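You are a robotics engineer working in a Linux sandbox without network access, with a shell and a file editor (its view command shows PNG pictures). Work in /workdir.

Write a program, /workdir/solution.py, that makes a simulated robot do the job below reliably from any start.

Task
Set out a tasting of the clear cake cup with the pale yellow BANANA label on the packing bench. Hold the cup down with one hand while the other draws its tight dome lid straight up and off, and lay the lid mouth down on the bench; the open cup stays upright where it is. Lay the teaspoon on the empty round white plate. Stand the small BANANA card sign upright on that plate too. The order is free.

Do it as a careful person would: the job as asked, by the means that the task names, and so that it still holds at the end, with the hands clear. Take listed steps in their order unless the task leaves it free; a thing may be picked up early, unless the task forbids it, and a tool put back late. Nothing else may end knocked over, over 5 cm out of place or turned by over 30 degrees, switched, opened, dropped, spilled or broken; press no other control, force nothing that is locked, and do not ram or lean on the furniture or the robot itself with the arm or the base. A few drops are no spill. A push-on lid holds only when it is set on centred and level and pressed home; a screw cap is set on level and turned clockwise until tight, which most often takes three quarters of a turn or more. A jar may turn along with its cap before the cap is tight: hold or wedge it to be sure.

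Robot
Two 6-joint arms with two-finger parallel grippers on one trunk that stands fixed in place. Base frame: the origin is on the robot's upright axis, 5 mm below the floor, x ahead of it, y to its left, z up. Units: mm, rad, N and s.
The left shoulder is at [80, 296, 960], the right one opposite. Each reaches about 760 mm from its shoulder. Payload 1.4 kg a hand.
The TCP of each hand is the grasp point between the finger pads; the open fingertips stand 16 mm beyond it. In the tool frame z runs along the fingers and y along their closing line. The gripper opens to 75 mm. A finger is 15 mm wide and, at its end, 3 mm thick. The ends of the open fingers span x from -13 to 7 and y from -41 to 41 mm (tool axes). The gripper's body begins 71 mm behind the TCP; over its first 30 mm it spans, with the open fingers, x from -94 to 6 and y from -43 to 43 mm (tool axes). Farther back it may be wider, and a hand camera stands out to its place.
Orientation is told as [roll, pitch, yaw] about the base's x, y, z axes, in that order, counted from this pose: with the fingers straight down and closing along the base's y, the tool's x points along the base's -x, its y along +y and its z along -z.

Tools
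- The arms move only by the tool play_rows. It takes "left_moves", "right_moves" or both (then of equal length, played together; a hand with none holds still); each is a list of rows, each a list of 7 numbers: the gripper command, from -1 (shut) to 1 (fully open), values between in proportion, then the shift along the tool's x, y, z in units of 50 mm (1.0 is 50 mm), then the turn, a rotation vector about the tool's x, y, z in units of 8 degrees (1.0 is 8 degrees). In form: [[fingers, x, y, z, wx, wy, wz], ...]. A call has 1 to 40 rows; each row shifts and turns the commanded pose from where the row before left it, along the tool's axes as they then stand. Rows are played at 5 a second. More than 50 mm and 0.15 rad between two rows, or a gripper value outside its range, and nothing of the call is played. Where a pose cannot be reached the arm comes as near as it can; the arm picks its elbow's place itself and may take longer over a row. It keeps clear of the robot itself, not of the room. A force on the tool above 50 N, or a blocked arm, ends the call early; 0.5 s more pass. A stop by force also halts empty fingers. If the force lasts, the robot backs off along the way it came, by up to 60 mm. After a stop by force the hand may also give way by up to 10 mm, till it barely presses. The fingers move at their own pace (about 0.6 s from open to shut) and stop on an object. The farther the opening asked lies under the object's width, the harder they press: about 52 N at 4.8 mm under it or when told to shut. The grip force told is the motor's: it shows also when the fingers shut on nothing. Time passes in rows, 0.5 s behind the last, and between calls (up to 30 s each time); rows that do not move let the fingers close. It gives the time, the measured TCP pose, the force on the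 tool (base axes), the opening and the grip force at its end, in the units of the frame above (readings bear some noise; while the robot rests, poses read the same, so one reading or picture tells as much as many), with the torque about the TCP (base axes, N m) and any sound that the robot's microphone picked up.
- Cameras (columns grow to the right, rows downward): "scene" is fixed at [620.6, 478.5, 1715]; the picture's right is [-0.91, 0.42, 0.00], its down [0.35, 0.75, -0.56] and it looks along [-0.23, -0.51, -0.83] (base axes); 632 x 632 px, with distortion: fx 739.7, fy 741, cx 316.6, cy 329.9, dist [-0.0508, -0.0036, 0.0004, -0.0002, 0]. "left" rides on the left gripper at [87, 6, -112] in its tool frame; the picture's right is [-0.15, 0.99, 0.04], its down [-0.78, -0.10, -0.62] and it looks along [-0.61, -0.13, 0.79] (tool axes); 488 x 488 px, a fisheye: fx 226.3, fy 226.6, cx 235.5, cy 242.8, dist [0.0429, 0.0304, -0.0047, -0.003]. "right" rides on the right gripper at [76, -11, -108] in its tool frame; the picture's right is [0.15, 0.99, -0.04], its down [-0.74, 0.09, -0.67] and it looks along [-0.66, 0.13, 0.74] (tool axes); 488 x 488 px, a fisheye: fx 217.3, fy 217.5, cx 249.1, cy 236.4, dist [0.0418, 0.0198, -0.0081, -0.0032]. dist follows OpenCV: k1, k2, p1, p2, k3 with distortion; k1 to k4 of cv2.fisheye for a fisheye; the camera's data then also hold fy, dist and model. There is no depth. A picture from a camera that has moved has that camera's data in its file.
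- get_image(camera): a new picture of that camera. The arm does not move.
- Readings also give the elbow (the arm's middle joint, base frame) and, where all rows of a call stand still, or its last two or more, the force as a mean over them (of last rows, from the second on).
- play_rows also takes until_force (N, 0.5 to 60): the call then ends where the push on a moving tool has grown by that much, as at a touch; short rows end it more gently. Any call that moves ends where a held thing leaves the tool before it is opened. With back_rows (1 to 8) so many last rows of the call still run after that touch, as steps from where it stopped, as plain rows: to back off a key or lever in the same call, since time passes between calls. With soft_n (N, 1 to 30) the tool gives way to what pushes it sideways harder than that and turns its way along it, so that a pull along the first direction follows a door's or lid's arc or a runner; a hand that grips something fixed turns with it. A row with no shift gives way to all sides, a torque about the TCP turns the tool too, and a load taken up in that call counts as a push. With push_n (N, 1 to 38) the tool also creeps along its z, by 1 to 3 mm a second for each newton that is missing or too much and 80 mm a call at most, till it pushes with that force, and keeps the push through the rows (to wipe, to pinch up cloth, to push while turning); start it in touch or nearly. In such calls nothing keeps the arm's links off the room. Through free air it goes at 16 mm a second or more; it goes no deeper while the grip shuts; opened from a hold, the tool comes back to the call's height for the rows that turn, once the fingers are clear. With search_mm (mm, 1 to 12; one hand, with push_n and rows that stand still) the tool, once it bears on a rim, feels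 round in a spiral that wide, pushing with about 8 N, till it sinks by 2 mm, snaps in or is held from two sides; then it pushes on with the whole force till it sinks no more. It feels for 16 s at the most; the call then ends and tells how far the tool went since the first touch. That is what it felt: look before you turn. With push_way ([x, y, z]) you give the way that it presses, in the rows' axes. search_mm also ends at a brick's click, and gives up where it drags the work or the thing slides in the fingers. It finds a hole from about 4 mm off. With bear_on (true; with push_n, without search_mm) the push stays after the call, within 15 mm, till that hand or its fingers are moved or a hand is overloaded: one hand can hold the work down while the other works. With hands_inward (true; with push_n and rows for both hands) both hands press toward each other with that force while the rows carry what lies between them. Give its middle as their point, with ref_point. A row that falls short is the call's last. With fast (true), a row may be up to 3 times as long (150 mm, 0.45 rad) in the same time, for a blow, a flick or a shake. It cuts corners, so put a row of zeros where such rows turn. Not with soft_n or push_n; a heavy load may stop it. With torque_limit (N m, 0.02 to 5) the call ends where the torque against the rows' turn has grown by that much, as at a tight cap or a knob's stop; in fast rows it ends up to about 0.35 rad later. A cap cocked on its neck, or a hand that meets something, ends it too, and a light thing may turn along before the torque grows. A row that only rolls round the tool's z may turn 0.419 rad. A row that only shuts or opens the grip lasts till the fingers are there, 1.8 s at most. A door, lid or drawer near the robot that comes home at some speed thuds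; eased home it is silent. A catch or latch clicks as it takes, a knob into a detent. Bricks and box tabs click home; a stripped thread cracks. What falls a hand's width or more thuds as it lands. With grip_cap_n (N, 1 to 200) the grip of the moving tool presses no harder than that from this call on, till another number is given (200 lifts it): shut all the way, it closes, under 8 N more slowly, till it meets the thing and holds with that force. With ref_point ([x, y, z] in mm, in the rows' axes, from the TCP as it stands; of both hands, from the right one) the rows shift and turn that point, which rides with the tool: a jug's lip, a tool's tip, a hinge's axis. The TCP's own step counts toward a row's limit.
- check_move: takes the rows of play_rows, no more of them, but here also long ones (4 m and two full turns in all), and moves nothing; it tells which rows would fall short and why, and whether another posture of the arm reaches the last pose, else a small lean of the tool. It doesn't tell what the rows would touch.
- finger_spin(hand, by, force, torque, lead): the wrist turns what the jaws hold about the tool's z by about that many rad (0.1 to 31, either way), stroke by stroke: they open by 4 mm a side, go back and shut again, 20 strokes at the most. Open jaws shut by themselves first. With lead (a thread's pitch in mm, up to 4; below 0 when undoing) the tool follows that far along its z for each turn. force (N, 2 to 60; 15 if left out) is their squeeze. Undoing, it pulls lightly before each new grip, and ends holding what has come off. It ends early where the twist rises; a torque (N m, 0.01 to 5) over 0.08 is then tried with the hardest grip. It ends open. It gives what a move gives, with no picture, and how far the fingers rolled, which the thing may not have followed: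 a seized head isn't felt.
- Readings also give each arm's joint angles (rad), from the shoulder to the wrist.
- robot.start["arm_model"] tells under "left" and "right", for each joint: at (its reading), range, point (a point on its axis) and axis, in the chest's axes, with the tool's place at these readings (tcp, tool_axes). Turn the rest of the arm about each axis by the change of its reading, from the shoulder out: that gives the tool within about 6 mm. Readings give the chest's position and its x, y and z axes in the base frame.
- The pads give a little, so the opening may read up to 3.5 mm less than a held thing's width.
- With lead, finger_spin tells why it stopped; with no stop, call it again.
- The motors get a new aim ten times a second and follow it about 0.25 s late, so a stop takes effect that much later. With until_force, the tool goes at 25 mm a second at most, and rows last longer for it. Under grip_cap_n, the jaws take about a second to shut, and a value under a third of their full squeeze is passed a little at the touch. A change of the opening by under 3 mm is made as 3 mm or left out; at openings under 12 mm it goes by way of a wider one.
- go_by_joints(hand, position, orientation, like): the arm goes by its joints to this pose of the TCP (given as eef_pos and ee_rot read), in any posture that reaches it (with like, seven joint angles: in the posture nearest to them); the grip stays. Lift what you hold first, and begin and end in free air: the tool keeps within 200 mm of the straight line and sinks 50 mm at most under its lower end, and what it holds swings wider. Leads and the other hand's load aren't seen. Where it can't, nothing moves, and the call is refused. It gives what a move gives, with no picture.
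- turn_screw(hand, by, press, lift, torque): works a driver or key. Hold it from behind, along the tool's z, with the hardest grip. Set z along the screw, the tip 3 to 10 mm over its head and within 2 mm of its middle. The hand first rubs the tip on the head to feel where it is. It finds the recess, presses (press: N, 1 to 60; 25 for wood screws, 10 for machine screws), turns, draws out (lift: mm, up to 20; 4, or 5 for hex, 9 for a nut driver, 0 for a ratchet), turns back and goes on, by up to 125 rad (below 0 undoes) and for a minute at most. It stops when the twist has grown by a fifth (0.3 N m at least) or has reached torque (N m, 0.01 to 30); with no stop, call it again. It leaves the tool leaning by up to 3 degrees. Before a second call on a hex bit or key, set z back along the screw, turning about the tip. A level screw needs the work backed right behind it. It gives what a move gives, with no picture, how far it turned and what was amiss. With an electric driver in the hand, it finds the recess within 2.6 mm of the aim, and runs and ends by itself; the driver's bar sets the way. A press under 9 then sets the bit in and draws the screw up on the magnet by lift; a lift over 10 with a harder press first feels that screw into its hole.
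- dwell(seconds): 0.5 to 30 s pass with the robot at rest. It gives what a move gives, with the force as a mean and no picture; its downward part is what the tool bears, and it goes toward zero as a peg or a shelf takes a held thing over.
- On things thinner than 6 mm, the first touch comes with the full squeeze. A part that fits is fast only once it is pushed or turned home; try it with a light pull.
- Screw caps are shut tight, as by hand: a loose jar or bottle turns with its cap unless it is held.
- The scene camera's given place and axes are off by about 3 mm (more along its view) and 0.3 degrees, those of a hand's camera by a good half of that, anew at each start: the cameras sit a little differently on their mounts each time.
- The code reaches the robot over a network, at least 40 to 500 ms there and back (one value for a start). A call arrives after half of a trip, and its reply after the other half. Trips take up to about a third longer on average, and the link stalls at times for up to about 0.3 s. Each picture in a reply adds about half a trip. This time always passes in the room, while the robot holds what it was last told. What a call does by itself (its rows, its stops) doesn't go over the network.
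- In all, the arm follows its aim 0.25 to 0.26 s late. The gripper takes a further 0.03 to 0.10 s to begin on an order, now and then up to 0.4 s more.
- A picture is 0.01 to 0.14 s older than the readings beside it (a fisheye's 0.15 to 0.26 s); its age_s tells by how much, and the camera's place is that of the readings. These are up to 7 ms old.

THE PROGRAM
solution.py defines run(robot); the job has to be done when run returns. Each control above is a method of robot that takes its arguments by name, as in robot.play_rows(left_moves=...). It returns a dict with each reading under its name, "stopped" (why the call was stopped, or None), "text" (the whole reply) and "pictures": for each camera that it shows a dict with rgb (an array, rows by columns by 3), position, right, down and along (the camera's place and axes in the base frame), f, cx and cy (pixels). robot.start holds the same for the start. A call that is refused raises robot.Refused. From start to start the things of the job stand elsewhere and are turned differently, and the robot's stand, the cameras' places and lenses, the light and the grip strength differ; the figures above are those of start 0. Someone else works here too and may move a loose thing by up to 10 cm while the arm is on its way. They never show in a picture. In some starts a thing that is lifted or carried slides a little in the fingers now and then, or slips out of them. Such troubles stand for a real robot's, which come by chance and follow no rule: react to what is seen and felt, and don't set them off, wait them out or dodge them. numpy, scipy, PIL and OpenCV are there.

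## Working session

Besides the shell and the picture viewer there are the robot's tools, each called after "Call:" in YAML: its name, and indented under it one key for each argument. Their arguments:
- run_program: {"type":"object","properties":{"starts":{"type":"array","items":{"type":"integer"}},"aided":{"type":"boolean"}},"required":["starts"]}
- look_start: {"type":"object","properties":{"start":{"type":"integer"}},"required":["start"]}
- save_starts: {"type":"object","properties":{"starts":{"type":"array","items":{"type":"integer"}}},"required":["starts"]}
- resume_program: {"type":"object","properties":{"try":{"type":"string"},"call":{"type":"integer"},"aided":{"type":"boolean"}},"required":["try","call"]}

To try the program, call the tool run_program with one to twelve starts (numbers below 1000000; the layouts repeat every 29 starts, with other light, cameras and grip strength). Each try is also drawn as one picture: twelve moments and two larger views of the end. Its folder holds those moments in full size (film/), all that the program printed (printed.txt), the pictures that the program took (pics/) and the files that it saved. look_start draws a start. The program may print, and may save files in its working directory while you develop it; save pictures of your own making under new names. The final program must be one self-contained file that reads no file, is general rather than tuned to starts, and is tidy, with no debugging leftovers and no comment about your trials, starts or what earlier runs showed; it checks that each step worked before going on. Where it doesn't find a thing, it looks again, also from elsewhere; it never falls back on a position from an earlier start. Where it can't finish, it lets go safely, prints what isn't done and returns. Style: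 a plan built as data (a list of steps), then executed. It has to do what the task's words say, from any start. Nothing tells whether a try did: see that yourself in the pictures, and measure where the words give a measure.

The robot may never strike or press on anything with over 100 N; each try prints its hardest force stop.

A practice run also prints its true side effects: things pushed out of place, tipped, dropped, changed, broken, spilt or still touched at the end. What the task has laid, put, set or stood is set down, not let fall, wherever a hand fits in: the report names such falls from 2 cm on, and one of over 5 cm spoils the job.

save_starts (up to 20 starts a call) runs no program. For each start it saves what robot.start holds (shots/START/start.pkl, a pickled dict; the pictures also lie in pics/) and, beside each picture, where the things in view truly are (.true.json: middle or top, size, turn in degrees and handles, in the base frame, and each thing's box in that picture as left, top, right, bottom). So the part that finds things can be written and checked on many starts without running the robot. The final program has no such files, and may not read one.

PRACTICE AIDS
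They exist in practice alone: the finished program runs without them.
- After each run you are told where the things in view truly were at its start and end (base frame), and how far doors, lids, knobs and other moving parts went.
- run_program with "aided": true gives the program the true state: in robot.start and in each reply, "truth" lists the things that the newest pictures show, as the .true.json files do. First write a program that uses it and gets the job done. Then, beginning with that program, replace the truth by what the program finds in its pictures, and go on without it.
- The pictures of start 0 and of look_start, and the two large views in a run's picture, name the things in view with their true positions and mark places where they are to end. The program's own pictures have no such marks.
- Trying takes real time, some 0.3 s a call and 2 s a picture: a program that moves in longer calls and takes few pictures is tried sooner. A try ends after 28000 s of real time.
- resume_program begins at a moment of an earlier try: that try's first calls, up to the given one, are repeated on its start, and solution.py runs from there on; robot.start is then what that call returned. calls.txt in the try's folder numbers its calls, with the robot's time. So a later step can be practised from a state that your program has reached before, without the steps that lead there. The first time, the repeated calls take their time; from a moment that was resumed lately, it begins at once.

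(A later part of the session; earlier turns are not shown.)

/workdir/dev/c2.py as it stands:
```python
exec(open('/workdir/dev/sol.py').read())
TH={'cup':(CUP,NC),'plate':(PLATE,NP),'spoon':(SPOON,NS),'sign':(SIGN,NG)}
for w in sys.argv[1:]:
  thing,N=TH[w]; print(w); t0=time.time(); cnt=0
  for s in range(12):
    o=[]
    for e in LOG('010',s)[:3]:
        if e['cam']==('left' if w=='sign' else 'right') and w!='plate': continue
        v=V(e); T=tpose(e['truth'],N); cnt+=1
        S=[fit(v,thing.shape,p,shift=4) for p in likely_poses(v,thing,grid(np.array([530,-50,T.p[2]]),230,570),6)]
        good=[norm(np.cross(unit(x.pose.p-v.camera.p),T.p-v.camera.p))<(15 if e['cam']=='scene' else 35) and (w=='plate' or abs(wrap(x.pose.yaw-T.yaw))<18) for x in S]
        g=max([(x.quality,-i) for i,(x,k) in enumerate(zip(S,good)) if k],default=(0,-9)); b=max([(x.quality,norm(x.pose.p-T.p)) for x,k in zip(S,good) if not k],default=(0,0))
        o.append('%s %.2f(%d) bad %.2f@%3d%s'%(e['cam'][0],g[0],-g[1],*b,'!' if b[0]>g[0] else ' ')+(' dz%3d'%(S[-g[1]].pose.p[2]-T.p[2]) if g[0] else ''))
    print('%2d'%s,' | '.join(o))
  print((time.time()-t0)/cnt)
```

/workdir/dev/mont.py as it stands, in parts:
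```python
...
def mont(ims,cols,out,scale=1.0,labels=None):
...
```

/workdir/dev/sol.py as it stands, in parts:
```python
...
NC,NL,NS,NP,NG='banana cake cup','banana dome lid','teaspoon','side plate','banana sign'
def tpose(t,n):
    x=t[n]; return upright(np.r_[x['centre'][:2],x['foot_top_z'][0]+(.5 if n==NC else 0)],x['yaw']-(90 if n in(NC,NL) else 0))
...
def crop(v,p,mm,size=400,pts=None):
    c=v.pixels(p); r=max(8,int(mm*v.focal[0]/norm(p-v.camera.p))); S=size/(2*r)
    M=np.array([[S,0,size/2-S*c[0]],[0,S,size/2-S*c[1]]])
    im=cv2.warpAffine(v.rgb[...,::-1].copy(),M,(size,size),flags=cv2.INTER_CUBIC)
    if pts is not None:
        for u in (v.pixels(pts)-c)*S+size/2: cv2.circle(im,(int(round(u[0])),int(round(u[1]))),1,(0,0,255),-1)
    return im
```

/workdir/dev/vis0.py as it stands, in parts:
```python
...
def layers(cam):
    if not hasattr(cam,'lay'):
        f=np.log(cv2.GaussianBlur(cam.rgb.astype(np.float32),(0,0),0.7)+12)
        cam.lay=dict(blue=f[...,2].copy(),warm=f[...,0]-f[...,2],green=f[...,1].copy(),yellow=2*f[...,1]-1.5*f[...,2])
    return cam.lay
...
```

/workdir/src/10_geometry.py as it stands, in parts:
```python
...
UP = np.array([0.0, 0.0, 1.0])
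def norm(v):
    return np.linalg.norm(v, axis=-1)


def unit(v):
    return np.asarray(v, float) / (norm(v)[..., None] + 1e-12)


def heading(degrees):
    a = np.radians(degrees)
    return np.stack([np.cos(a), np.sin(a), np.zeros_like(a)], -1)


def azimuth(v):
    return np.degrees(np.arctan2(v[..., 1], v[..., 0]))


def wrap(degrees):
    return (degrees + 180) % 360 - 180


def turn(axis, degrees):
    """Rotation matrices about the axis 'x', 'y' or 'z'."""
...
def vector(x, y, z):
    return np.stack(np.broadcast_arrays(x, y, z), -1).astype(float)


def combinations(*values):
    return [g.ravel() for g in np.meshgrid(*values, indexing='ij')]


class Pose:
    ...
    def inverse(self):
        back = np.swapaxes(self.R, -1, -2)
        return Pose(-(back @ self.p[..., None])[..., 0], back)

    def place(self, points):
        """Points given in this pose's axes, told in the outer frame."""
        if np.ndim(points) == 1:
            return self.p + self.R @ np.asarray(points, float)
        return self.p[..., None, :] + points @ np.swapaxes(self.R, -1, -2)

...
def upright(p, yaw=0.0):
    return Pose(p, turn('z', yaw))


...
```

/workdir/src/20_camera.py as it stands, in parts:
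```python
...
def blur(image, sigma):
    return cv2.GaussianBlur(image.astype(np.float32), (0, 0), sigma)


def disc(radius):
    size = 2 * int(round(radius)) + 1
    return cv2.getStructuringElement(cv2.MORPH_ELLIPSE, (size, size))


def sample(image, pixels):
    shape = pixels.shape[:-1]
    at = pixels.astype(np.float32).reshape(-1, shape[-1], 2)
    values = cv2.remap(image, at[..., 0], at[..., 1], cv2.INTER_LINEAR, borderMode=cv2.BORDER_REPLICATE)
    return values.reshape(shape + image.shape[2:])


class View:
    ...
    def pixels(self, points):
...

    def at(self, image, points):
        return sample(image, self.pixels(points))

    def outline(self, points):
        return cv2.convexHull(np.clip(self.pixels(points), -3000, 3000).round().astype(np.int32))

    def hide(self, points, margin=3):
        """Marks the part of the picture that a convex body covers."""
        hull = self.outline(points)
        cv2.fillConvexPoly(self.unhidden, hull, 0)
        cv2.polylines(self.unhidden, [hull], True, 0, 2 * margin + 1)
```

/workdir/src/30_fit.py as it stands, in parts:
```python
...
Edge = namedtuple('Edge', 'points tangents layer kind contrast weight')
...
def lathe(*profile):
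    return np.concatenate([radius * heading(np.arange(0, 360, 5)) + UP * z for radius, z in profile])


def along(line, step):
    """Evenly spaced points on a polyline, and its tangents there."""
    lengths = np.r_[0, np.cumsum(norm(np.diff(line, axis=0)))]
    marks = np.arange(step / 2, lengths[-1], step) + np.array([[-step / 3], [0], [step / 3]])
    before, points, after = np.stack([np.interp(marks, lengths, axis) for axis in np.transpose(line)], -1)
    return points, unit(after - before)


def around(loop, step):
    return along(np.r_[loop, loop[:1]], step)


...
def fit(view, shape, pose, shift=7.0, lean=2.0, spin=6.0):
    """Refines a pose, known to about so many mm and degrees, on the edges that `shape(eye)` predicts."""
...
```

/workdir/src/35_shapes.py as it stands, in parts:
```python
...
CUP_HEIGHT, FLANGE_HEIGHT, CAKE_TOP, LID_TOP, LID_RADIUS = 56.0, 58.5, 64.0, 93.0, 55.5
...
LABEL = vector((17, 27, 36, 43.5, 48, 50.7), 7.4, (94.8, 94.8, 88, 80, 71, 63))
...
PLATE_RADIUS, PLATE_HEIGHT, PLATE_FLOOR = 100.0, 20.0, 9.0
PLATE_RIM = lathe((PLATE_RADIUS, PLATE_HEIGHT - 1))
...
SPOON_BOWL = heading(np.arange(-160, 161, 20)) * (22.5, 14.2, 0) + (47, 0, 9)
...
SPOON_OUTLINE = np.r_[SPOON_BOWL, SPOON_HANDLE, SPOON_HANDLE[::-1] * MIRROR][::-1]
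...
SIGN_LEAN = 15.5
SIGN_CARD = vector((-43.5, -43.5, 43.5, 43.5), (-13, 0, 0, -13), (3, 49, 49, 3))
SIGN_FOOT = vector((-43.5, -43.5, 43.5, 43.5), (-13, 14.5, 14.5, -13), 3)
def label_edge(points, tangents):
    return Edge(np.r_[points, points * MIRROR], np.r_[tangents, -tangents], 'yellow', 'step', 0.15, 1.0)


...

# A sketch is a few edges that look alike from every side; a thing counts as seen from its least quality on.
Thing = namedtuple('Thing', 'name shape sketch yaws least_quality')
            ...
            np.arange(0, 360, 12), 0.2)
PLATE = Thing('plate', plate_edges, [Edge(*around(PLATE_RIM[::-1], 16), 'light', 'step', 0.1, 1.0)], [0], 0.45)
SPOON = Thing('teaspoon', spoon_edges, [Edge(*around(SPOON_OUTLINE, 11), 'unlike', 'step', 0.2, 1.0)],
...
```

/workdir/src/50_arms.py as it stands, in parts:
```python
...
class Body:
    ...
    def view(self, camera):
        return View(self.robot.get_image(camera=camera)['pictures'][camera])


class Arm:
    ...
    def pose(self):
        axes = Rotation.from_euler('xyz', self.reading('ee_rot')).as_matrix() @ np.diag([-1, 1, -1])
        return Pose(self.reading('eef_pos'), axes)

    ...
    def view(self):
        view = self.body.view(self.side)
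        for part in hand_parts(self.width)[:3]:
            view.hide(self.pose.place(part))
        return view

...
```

View /workdir/dev/z.png

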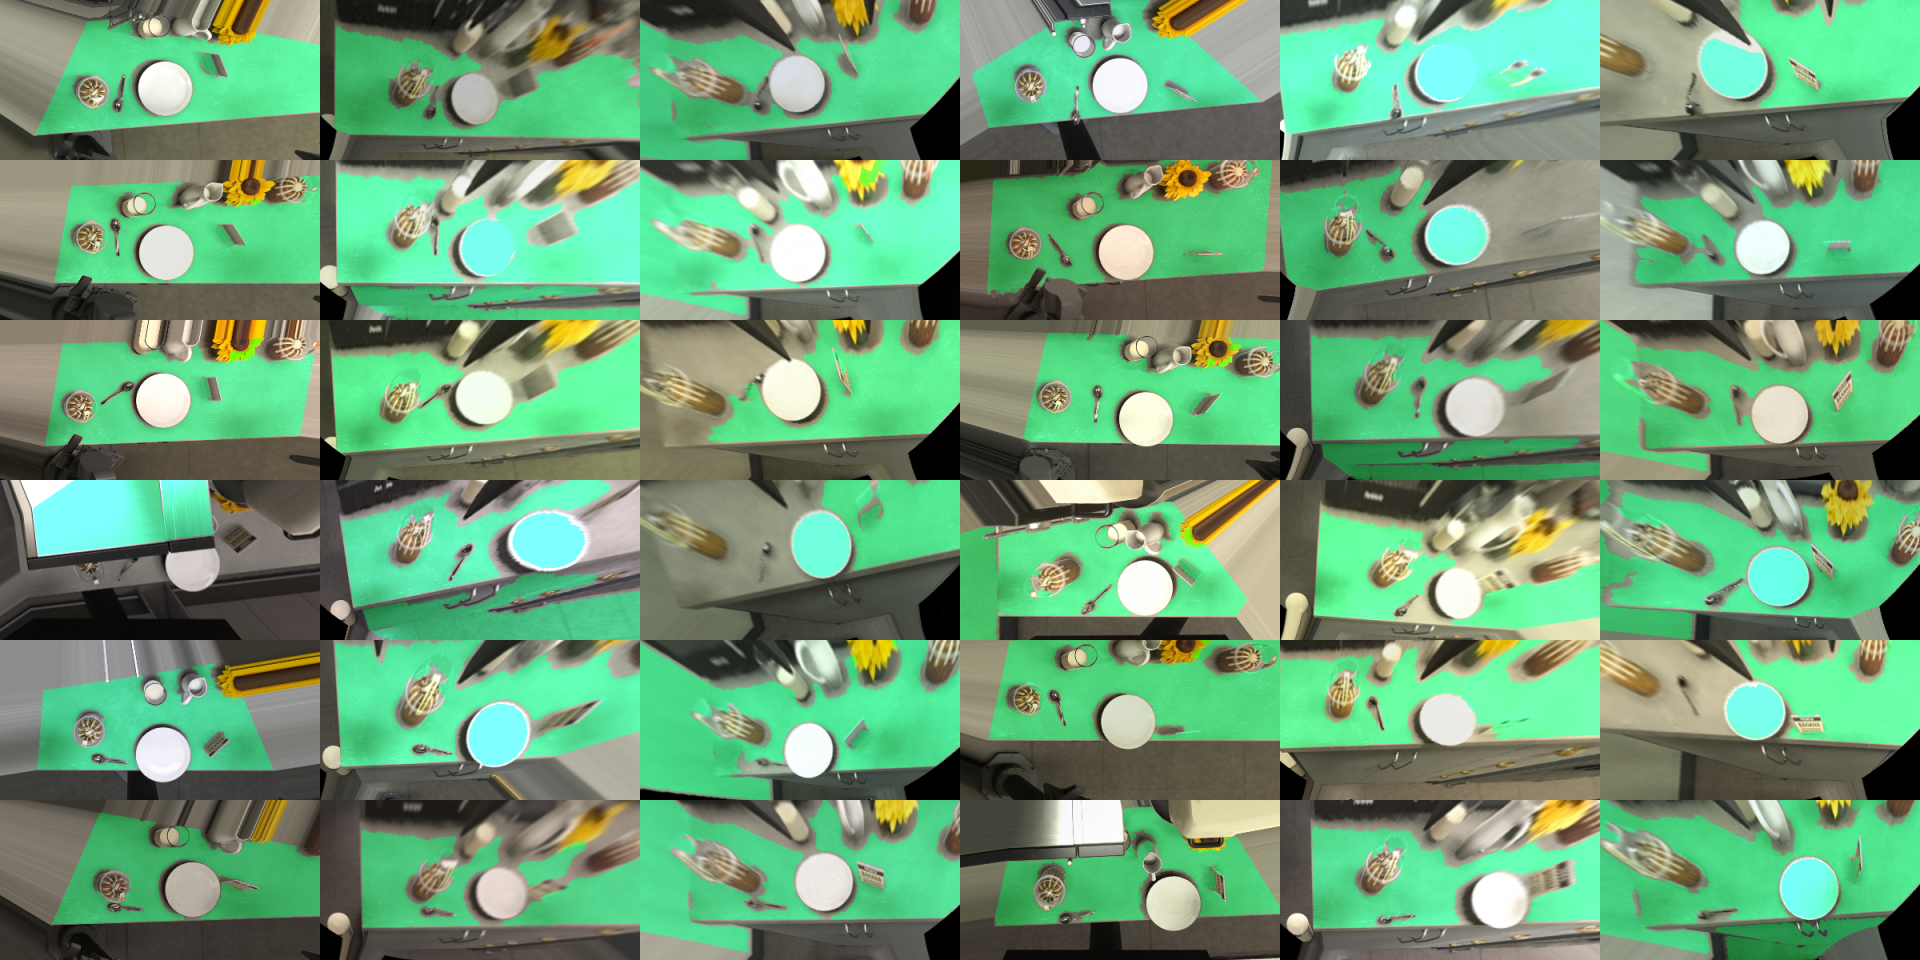

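```bash
cd /workdir && cat > src/40_find.py <<'E'


# ---------------------------------------------------------------- finding things in a picture

def grid(centre, reach_x, reach_y, step=6.0):
    x, y = combinations(np.arange(-reach_x, reach_x + 1, step), np.arange(-reach_y, reach_y + 1, step))
    return centre + vector(x, y, 0)


def bare_surface(view, places):
    """The pixels that show the light, even surface on which most of these places lie."""
    light = blur(np.log(cv2.medianBlur(view.rgb, 5).mean(-1) + 12), 1)
    even = (cv2.morphologyEx(light, cv2.MORPH_GRADIENT, disc(2)) < 0.085) & (view.unhidden > 0)
    count, regions = cv2.connectedComponents(cv2.erode(even.astype(np.uint8), disc(2)), connectivity=4)
    hits = view.at(regions, places)
    sizes = np.bincount(hits, minlength=count) * (np.arange(count) > 0)
    shades = np.bincount(hits, view.at(light, places), count) / np.maximum(np.bincount(hits, minlength=count), 1)
    main = np.argmax(sizes * np.exp(shades))
    alike = (sizes > 0.1 * sizes[main]) & (np.abs(shades - shades[main]) < 0.25)
    return cv2.dilate(alike[regions].astype(np.float32), disc(3))


def edge_maps(view, edge, tolerance):
    """For 16 directions of its normal: how well this kind of edge shows near each pixel, beyond the clutter there."""
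    column, row = np.meshgrid(*[np.arange(-8.0, 9.0)] * 2)
    maps = []
    for x, y, _ in heading(np.arange(16) * 22.5):
        across, lengthwise = x * column + y * row, x * row - y * column
        bells = [np.exp(-0.5 * ((across - offset) / 0.7) ** 2 - 0.5 * (lengthwise / 3) ** 2)
                 for offset in ((0, -3, 3) if edge.kind == 'ridge' else (-1.5, 1.5))]
        inside, *outside = [cv2.filter2D(view.layers[edge.layer], -1, bell / bell.sum()) for bell in bells]
        signal = (inside - np.max(outside, 0)) / edge.contrast
        signal = (signal if edge.kind == 'border' else np.maximum(signal, 0)) ** 2
        maps.append(cv2.dilate(signal / (1 + signal) * view.unhidden, disc(tolerance)))
    return np.array(maps) - blur(np.mean(maps, 0), 2 * tolerance)


def likely_poses(view, thing, places, count):
    """The distinct poses in which the thing's sketch suits the picture best."""
    scores = np.zeros((len(thing.yaws), len(places)))
    slopes = np.moveaxis(view.pixels(places + np.eye(3)[:, None]) - view.pixels(places), 0, 1)
    for edge in thing.sketch:
        maps = edge_maps(view, edge, 3)
        for score, axes in zip(scores, turn('z', thing.yaws)):
            direction = np.round(azimuth(edge.tangents @ axes.T @ slopes) / 22.5 - 4).astype(int) % 16
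            score += edge.weight * maps[direction, *view.cells(places[:, None] + edge.points @ axes.T)].sum(1)
    poses = []
    while len(poses) < count and scores.max(initial=0) > 0:
        k, n = np.unravel_index(np.argmax(scores), scores.shape)
        poses.append(upright(places[n], thing.yaws[k]))
        near = norm(places - places[n]) < 30
        scores[:, near] *= 0.85 * (np.abs(wrap(thing.yaws - thing.yaws[k])) > 40)[:, None]
    return poses


def search(view, thing, places):
    """Sightings of a thing that may stand at any of these places, the best first."""
    places = places[view.at(view.unhidden, places + UP * 20) > 0]
    if thing is not PLATE:
        surroundings = places[:, None] + 80 * heading(np.arange(0, 360, 15))
        places = places[view.at(bare_surface(view, places), surroundings).mean(1) > 0.3]
    sightings = [fit(view, thing.shape, pose, shift=4) for pose in likely_poses(view, thing, places, 8)]
    return sorted(sightings, key=lambda sighting: -sighting.quality)
E
python3 - <<'E'
p='/workdir/src/20_camera.py'
s=open(p).read()
s=s.replace('''    def at(self, image, points):
        return sample(image, self.pixels(points))
''','''    def cells(self, points):
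        cells = np.clip(self.pixels(points).round(), 0, np.array(self.unhidden.shape[::-1]) - 1).astype(int)
        return cells[..., 1], cells[..., 0]

    def at(self, image, points):
        return image[self.cells(points)]
''')
open(p,'w').write(s)
p='/workdir/src/35_shapes.py'
s=open(p).read()
s=s.replace("1.0)], [0], 0.45)","1.0)], np.zeros(1), 0.45)")
open(p,'w').write(s)
p='/workdir/src/40_find.py'
s=open(p).read()
s=s.replace("            score += edge.weight * maps[direction, *view.cells(places[:, None] + edge.points @ axes.T)].sum(1)","            row, column = view.cells(places[:, None] + edge.points @ axes.T)\n            score += edge.weight * maps[direction, row, column].sum(1)")
open(p,'w').write(s)
p='/workdir/dev/c2.py'
s=open(p).read()
s=s.replace("        S=[fit(v,thing.shape,p,shift=4) for p in likely_poses(v,thing,grid(np.array([530,-50,T.p[2]]),230,570),6)]","""        if w in('spoon','sign'):
            v.hide(fit(v,plate_edges,tpose(e['truth'],NP)).pose.place(lathe((100,0),(102,20))),4); v.hide(tpose(e['truth'],NC).place(lathe((45,0),(50,60),(30,90))),0)
        S=search(v,thing,grid(np.array([530,-50,T.p[2]]),230,570))""")
open(p,'w').write(s)
E
export OMP_NUM_THREADS=1 OPENBLAS_NUM_THREADS=1; (python3 dev/c2.py  spoon > /tmp/a.txt 2>&1 & python3 dev/c2.py sign > /tmp/b.txt 2>&1; wait); cat /tmp/a.txt /tmp/b.txt
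```

```text
spoon
 0 s 0.34(0) bad 0.27@393  dz  0 | l 0.32(0) bad 0.24@416  dz  0
 1 s 0.33(1) bad 0.33@396! dz  2 | l 0.39(0) bad 0.33@488  dz  0
 2 s 0.30(0) bad 0.24@139  dz  1 | l 0.49(0) bad 0.35@ 10  dz  6
 3 s 0.34(1) bad 0.41@548! dz  2 | l 0.46(0) bad 0.34@427  dz  1
 4 s 0.44(0) bad 0.39@ 64  dz  1 | l 0.54(0) bad 0.33@ 37  dz  4
 5 s 0.35(0) bad 0.31@279  dz  1 | l 0.42(0) bad 0.38@510  dz  3
 6 s 0.00(9) bad 0.51@414! | l 0.54(0) bad 0.34@610  dz  5
 7 s 0.54(0) bad 0.37@321  dz  0 | l 0.37(0) bad 0.34@142  dz-11
 8 s 0.36(0) bad 0.32@ 45  dz  0 | l 0.45(1) bad 0.46@610! dz  4
 9 s 0.37(0) bad 0.30@176  dz  0 | l 0.51(0) bad 0.34@ 42  dz  1
10 s 0.44(0) bad 0.33@448  dz  3 | l 0.34(0) bad 0.27@ 69  dz  0
11 s 0.00(9) bad 0.39@256! | l 0.54(0) bad 0.36@606  dz  0
1.8219509522120159
sign
 0 s 0.00(9) bad 0.22@144! | r 0.52(0) bad 0.39@ 20  dz  1
 1 s 0.52(0) bad 0.43@384  dz -3 | r 0.00(9) bad 0.27@805!
 2 s 0.00(9) bad 0.43@ 10! | r 0.35(0) bad 0.30@509  dz -5
 3 s 0.58(0) bad 0.43@ 13  dz -2 | r 0.00(9) bad 0.29@567!
 4 s 0.56(0) bad 0.31@554  dz  0 | r 0.46(0) bad 0.41@ 84  dz  3
 5 s 0.53(0) bad 0.28@187  dz  0 | r 0.40(0) bad 0.38@468  dz  1
 6 s 0.00(9) bad 0.43@500! | r 0.00(9) bad 0.24@585!
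 7 s 0.52(0) bad 0.52@  6  dz -4 | r 0.46(0) bad 0.33@484  dz  0
 8 s 0.00(9) bad 0.43@ 28! | r 0.00(9) bad 0.41@468!
 9 s 0.58(0) bad 0.49@ 48  dz -2 | r 0.00(9) bad 0.30@755!
10 s 0.51(0) bad 0.36@  9  dz -1 | r 0.42(0) bad 0.28@452  dz  1
11 s 0.54(0) bad 0.40@168  dz -1 | r 0.00(9) bad 0.50@ 55!
2.067613333463669
```

```bash
cd /workdir && python3 - <<'E'
p='/workdir/dev/c2.py'
s=open(p).read()
s=s.replace("t0=time.time(); cnt=0","t0=time.time(); cnt=0; ims=[]; lab=[]")
s=s.replace("    print('%2d'%s","""        if b[0]>g[0]-.06 and b[0]>.2:
            p=[x.pose for x in S if x.quality==b[0]][0]
            ims.append(crop(v,p.place((0,0,15)),110,190,p.place(np.concatenate([e.points[::2] for e in thing.shape(p.inverse().place(v.camera.p))])))); ims.append(crop(v,T.place((0,0,15)),110,190)); lab+=['%d%s %.2f'%(s,e['cam'][0],b[0]),'T %.2f'%g[0]]
    print('%2d'%s""")
s+="  if ims: mont(ims[:40],10,f'/workdir/dev/z_{w}.png',1,lab)\n"
open(p,'w').write(s)
E
cat > dev/c2.sh <<'E'
export OMP_NUM_THREADS=1 OPENBLAS_NUM_THREADS=1; cd /workdir; rm -f dev/z_*.png
(python3 dev/c2.py $1 > /tmp/a.txt 2>&1 & python3 dev/c2.py $2 > /tmp/b.txt 2>&1; wait)
python3 -c "
import cv2,numpy as np,glob
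cv2.imwrite('/workdir/dev/z.png',np.vstack([cv2.imread(f) for f in sorted(glob.glob('/workdir/dev/z_*.png'))]))"
E
bash dev/c2.sh spoon sign
```

```text
(no output)
```

View /workdir/dev/z.png

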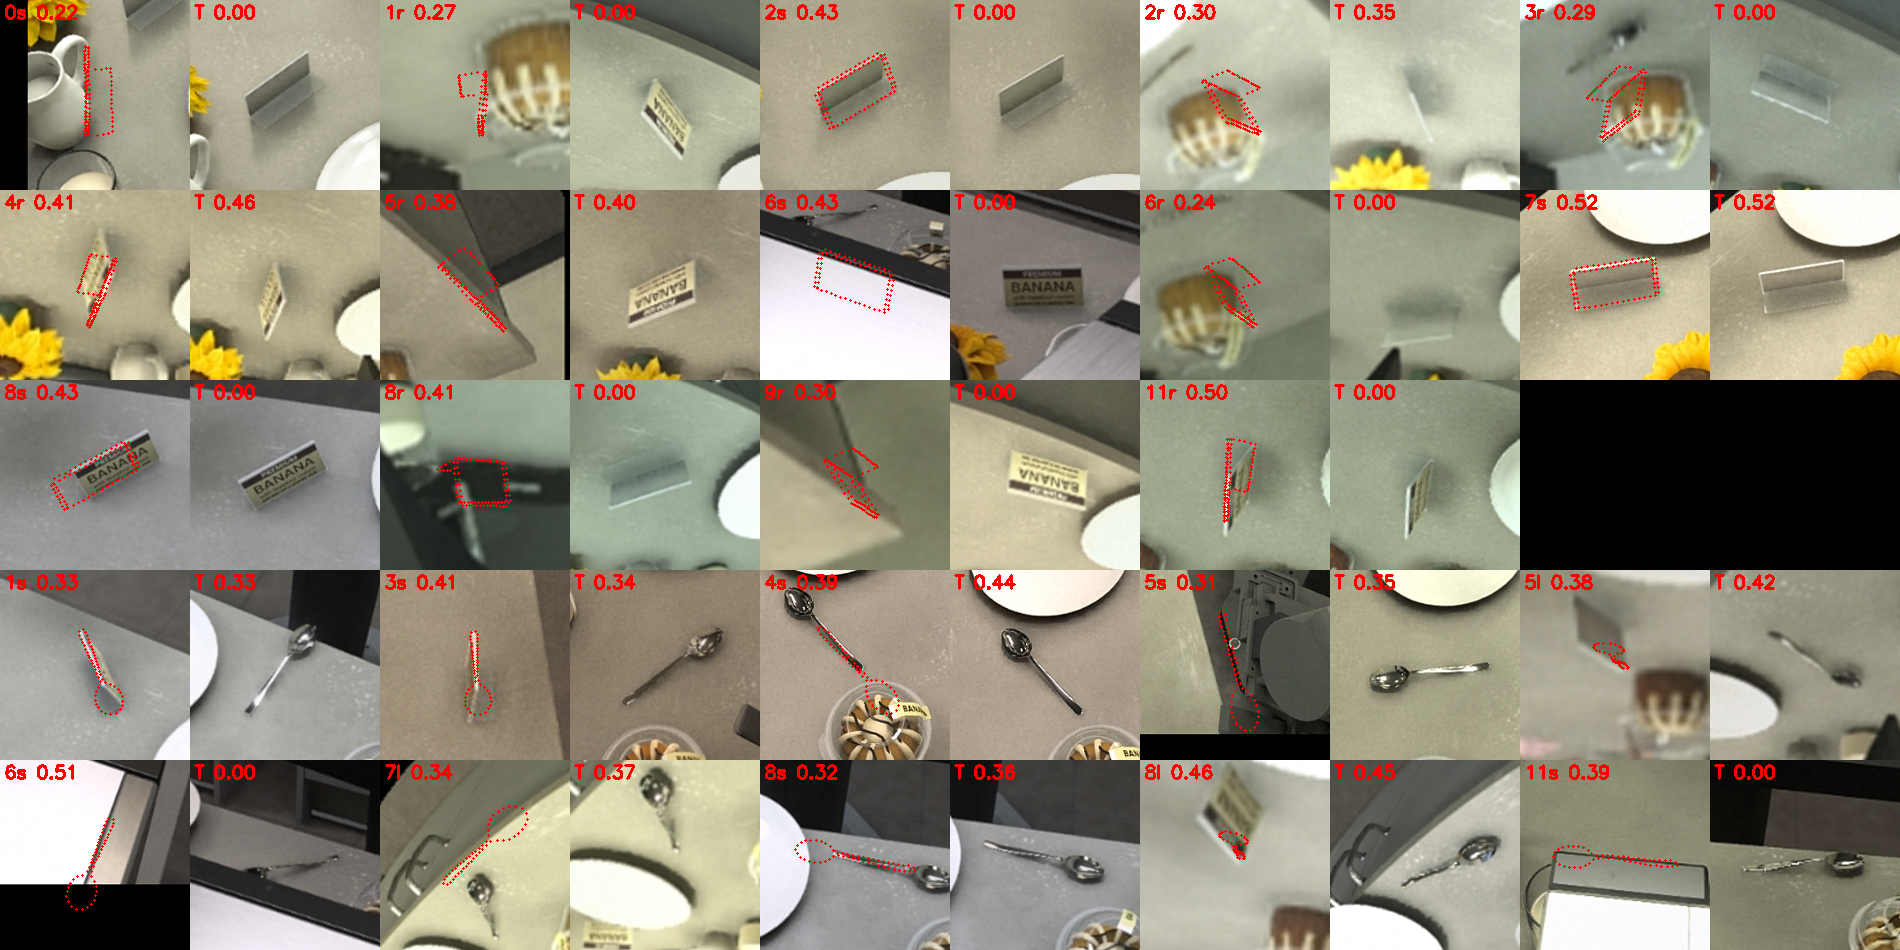

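```bash
cd /workdir && python3 - <<'E'
p='/workdir/src/35_shapes.py'
s=open(p).read()
i=s.index("# A sketch is a few")
s=s[:i]+'''def stands_out(view, layer, pose, points, percentile=50):
    """How much more of a layer these points of a thing show than its surroundings."""
    surroundings = view.at(view.layers[layer], pose.place(lathe((60, 0), (80, 0))))
    return np.percentile(view.at(view.layers[layer], pose.place(points)), percentile) - np.median(surroundings)


def has_banana_label(view, pose):
    label = along(LABEL[1:] * (1, 0, 1), 2)[0]
    return stands_out(view, 'yellow', pose, label, 70) > 0.2 and stands_out(view, 'red', pose, label) < 0.1


def cup_colours(view, pose):
    return stands_out(view, 'warm', pose, lathe((15, 35), (30, 35)), 70) > 0.2 and has_banana_label(view, pose)


def plate_colours(view, pose):
    light = view.at(view.layers['light'], pose.place(np.array([lathe((80, 15)), lathe((130, 0))])))
    return np.median(light[0] - light[1]) > 0.1


def spoon_colours(view, pose):
    bowl = np.concatenate([SPOON_BOWL * share + SPOON_BOWL.mean(0) * (1 - share) for share in (0.2, 0.5, 0.8)])
    return stands_out(view, 'light', pose, bowl, 20) < -0.3 and stands_out(view, 'warm', pose, bowl, 70) < 0.25


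def sign_colours(view, pose):
    """The card is yellow from the front and plain from behind."""
    x, z = combinations(np.arange(-36, 37, 8), (8, 16, 24, 32))
    front = -turn('x', -SIGN_LEAN)[:, 1] @ unit(pose.inverse().place(view.camera.p) - SIGN_CARD.mean(0))
    yellow = stands_out(view, 'warm', pose, vector(x, (z - 49) * np.tan(np.radians(SIGN_LEAN)), z), 65)
    return abs(front) < 0.12 or (yellow > 0.13) == (front > 0)


# A sketch is a few edges that look alike from every side. A thing counts as seen from its least quality on.
Thing = namedtuple('Thing', 'name shape colours solid sketch yaws least_quality')

CUP = Thing('banana cake cup', cup_edges, cup_colours, lathe((46, 0), (LID_RADIUS, 58), (46, 78), (28, LID_TOP)),
            [Edge(*around(lathe((54, 57))[::-1], 24), 'blue', 'step', 0.04, 1.0),
             Edge(*around(lathe((39, 35))[::-1], 24), 'warm', 'step', 0.1, 1.5), label_edge(*along(LABEL, 14))],
            np.arange(0, 360, 12), 0.2)
PLATE = Thing('plate', plate_edges, plate_colours, lathe((95, 0), (PLATE_RADIUS + 2, PLATE_HEIGHT)),
              [Edge(*around(PLATE_RIM[::-1], 16), 'light', 'step', 0.1, 1.0)], np.zeros(1), 0.45)
SPOON = Thing('teaspoon', spoon_edges, spoon_colours, SPOON_OUTLINE,
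              [Edge(*around(SPOON_OUTLINE, 11), 'unlike', 'step', 0.2, 1.0)], np.arange(0, 360, 8), 0.2)
SIGN = Thing('sign', sign_edges, sign_colours, np.r_[SIGN_CARD, SIGN_FOOT],
             [Edge(*along(SIGN_CARD, 11), 'blue', 'ridge', 0.03, 1.0),
              Edge(*around(SIGN_CARD, 13), 'yellow', 'border', 0.04, 1.0)], np.arange(0, 360, 10), 0.2)
'''
open(p,'w').write(s)
p='/workdir/src/40_find.py'
s=open(p).read()
i=s.index("    poses = []\n")
s=s[:i]+'''    scores *= calm
    poses = []
    for _ in range(6 * count):
        if len(poses) == count or scores.max(initial=0) <= 0:
            break
        k, n = np.unravel_index(np.argmax(scores), scores.shape)
        pose = upright(places[n], thing.yaws[k])
        distance, angle = norm(places - places[n]), np.abs(wrap(thing.yaws - thing.yaws[k]))[:, None]
        if thing.colours(view, pose):
            poses.append(pose)
            scores[:, distance < 30] *= 0.85 * (angle > 25)
        else:
            scores[:, distance < 10] *= angle > 15
    return poses


def judged(view, thing, sighting, bare):
    """The sighting, with its quality cut where the colours are wrong or the thing does not stand free."""
    inside = cv2.fillConvexPoly(np.zeros(bare.shape, np.uint8), view.outline(sighting.pose.place(thing.solid)), 1)
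    band = (cv2.dilate(inside, disc(15)) - cv2.dilate(inside, disc(6))) * view.unhidden
    free = 1 if thing is PLATE else np.sum(band * bare) / (band.sum() + 50)
    return sighting._replace(quality=sighting.quality * min(1, free / 0.8) ** 2 * thing.colours(view, sighting.pose))


def search(view, thing, places):
    """Sightings of a thing that may stand at any of these places, the best first."""
    near = norm(places - view.camera.p) < 2.3 * view.focal[0]
    places = places[near & (view.at(view.unhidden, places + UP * 20) > 0)]
    bare = bare_surface(view, places)
    calm = np.ones(len(places))
    if thing is not PLATE:
        ring = view.cells(places[:, None] + lathe((75, 10))[::3])
        calm = bare[ring].sum(1) / (view.unhidden[ring].sum(1) + 2)
    poses = likely_poses(view, thing, places[calm > 0.3], calm[calm > 0.3] ** 0.5, 8)
    sightings = [judged(view, thing, fit(view, thing.shape, pose, shift=4), bare) for pose in poses]
    return sorted(sightings, key=lambda sighting: -sighting.quality)
'''
s=s.replace("def likely_poses(view, thing, places, count):","def likely_poses(view, thing, places, calm, count):")
s=s.replace("np.array(maps) - blur(","np.array(maps) - 0.5 * blur(")
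open(p,'w').write(s)
p='/workdir/dev/c2.py'
s=open(p).read()
s=s.replace("b[0]>.2:","b[0]>.12 or g[0]<.2:").replace("if x.quality==b[0]][0]","if x.quality==b[0]][:1]; p=p[0] if p else T")
open(p,'w').write(s)
E
bash dev/c2.sh "spoon cup" sign; cat /tmp/a.txt /tmp/b.txt
```

```text
spoon
 0 s 0.34(0) bad 0.27@393  dz -1 | l 0.15(1) bad 0.19@164! dz  3
 1 s 0.25(1) bad 0.33@396! dz  2 | l 0.32(0) bad 0.14@259  dz  0
 2 s 0.30(0) bad 0.19@ 24  dz  1 | l 0.44(0) bad 0.32@ 13  dz  8
 3 s 0.34(0) bad 0.17@ 30  dz  2 | l 0.45(0) bad 0.27@202  dz  3
 4 s 0.44(0) bad 0.28@ 93  dz  1 | l 0.21(0) bad 0.19@195  dz 10
 5 s 0.35(0) bad 0.26@428  dz  1 | l 0.00(9) bad 0.28@225!
 6 s 0.00(9) bad 0.29@200! | l 0.00(9) bad 0.08@ 66!
 7 s 0.22(1) bad 0.35@321! dz  1 | l 0.18(2) bad 0.26@196! dz  7
 8 s 0.36(0) bad 0.16@ 95  dz  0 | l 0.45(0) bad 0.24@256  dz  2
 9 s 0.37(0) bad 0.16@481  dz  0 | l 0.51(0) bad 0.23@190  dz  1
10 s 0.44(0) bad 0.27@ 20  dz  3 | l 0.34(0) bad 0.21@158  dz  3
11 s 0.04(1) bad 0.05@ 92! dz  3 | l 0.43(0) bad 0.24@221  dz  1
1.5963503221670787
cup
 0 s 0.50(0) bad 0.42@  5  dz  0 | l 0.33(0) bad 0.24@ 20  dz -7
 1 s 0.49(0) bad 0.40@ 12  dz  8 | l 0.00(9) bad 0.29@  9!
 2 s 0.45(0) bad 0.00@561  dz -2 | l 0.19(1) bad 0.20@ 11! dz  3
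 3 s 0.45(0) bad 0.35@ 15  dz 14 | l 0.46(0) bad 0.42@ 10  dz  2
 4 s 0.49(0) bad 0.30@762  dz  0 | l 0.33(0) bad 0.31@ 12  dz -6
 5 s 0.45(0) bad 0.35@717  dz  4 | l 0.36(0) bad 0.31@ 11  dz  4
 6 s 0.00(9) bad 0.00@508  | l 0.25(0) bad 0.20@ 21  dz -8
 7 s 0.00(9) bad 0.39@ 22! | l 0.27(0) bad 0.26@ 25  dz -9
 8 s 0.00(4) bad 0.37@ 13! | l 0.34(0) bad 0.17@ 44  dz 21
 9 s 0.41(0) bad 0.37@  6  dz  0 | l 0.13(2) bad 0.26@ 26! dz -2
10 s 0.41(0) bad 0.03@ 29  dz 12 | l 0.27(0) bad 0.06@ 70  dz-12
11 s 0.54(0) bad 0.02@584  dz  7 | l 0.35(0) bad 0.31@ 10  dz -1
2.2478062510490417
sign
 0 s 0.57(0) bad 0.27@356  dz  2 | r 0.31(0) bad 0.27@ 76  dz -4
 1 s 0.54(0) bad 0.42@379  dz  3 | r 0.34(0) bad 0.24@ 69  dz  2
 2 s 0.52(0) bad 0.19@430  dz -2 | r 0.34(0) bad 0.08@ 83  dz  0
 3 s 0.00(9) bad 0.29@ 81! | r 0.54(0) bad 0.11@225  dz -5
 4 s 0.55(0) bad 0.29@399  dz  1 | r 0.48(0) bad 0.42@ 27  dz  0
 5 s 0.53(0) bad 0.36@ 32  dz  0 | r 0.00(9) bad 0.27@ 18!
 6 s 0.00(9) bad 0.37@294! | r 0.19(1) bad 0.21@ 67! dz 17
 7 s 0.52(0) bad 0.18@437  dz -4 | r 0.00(9) bad 0.35@ 14!
 8 s 0.53(0) bad 0.49@  7  dz  0 | r 0.42(0) bad 0.10@116  dz  3
 9 s 0.61(0) bad 0.49@ 48  dz  0 | r 0.00(9) bad 0.28@  8!
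10 s 0.00(9) bad 0.36@ 33! | r 0.42(0) bad 0.29@ 21  dz  1
11 s 0.54(0) bad 0.27@  5  dz -1 | r 0.47(1) bad 0.49@ 71! dz 18
2.1569214860598245
```

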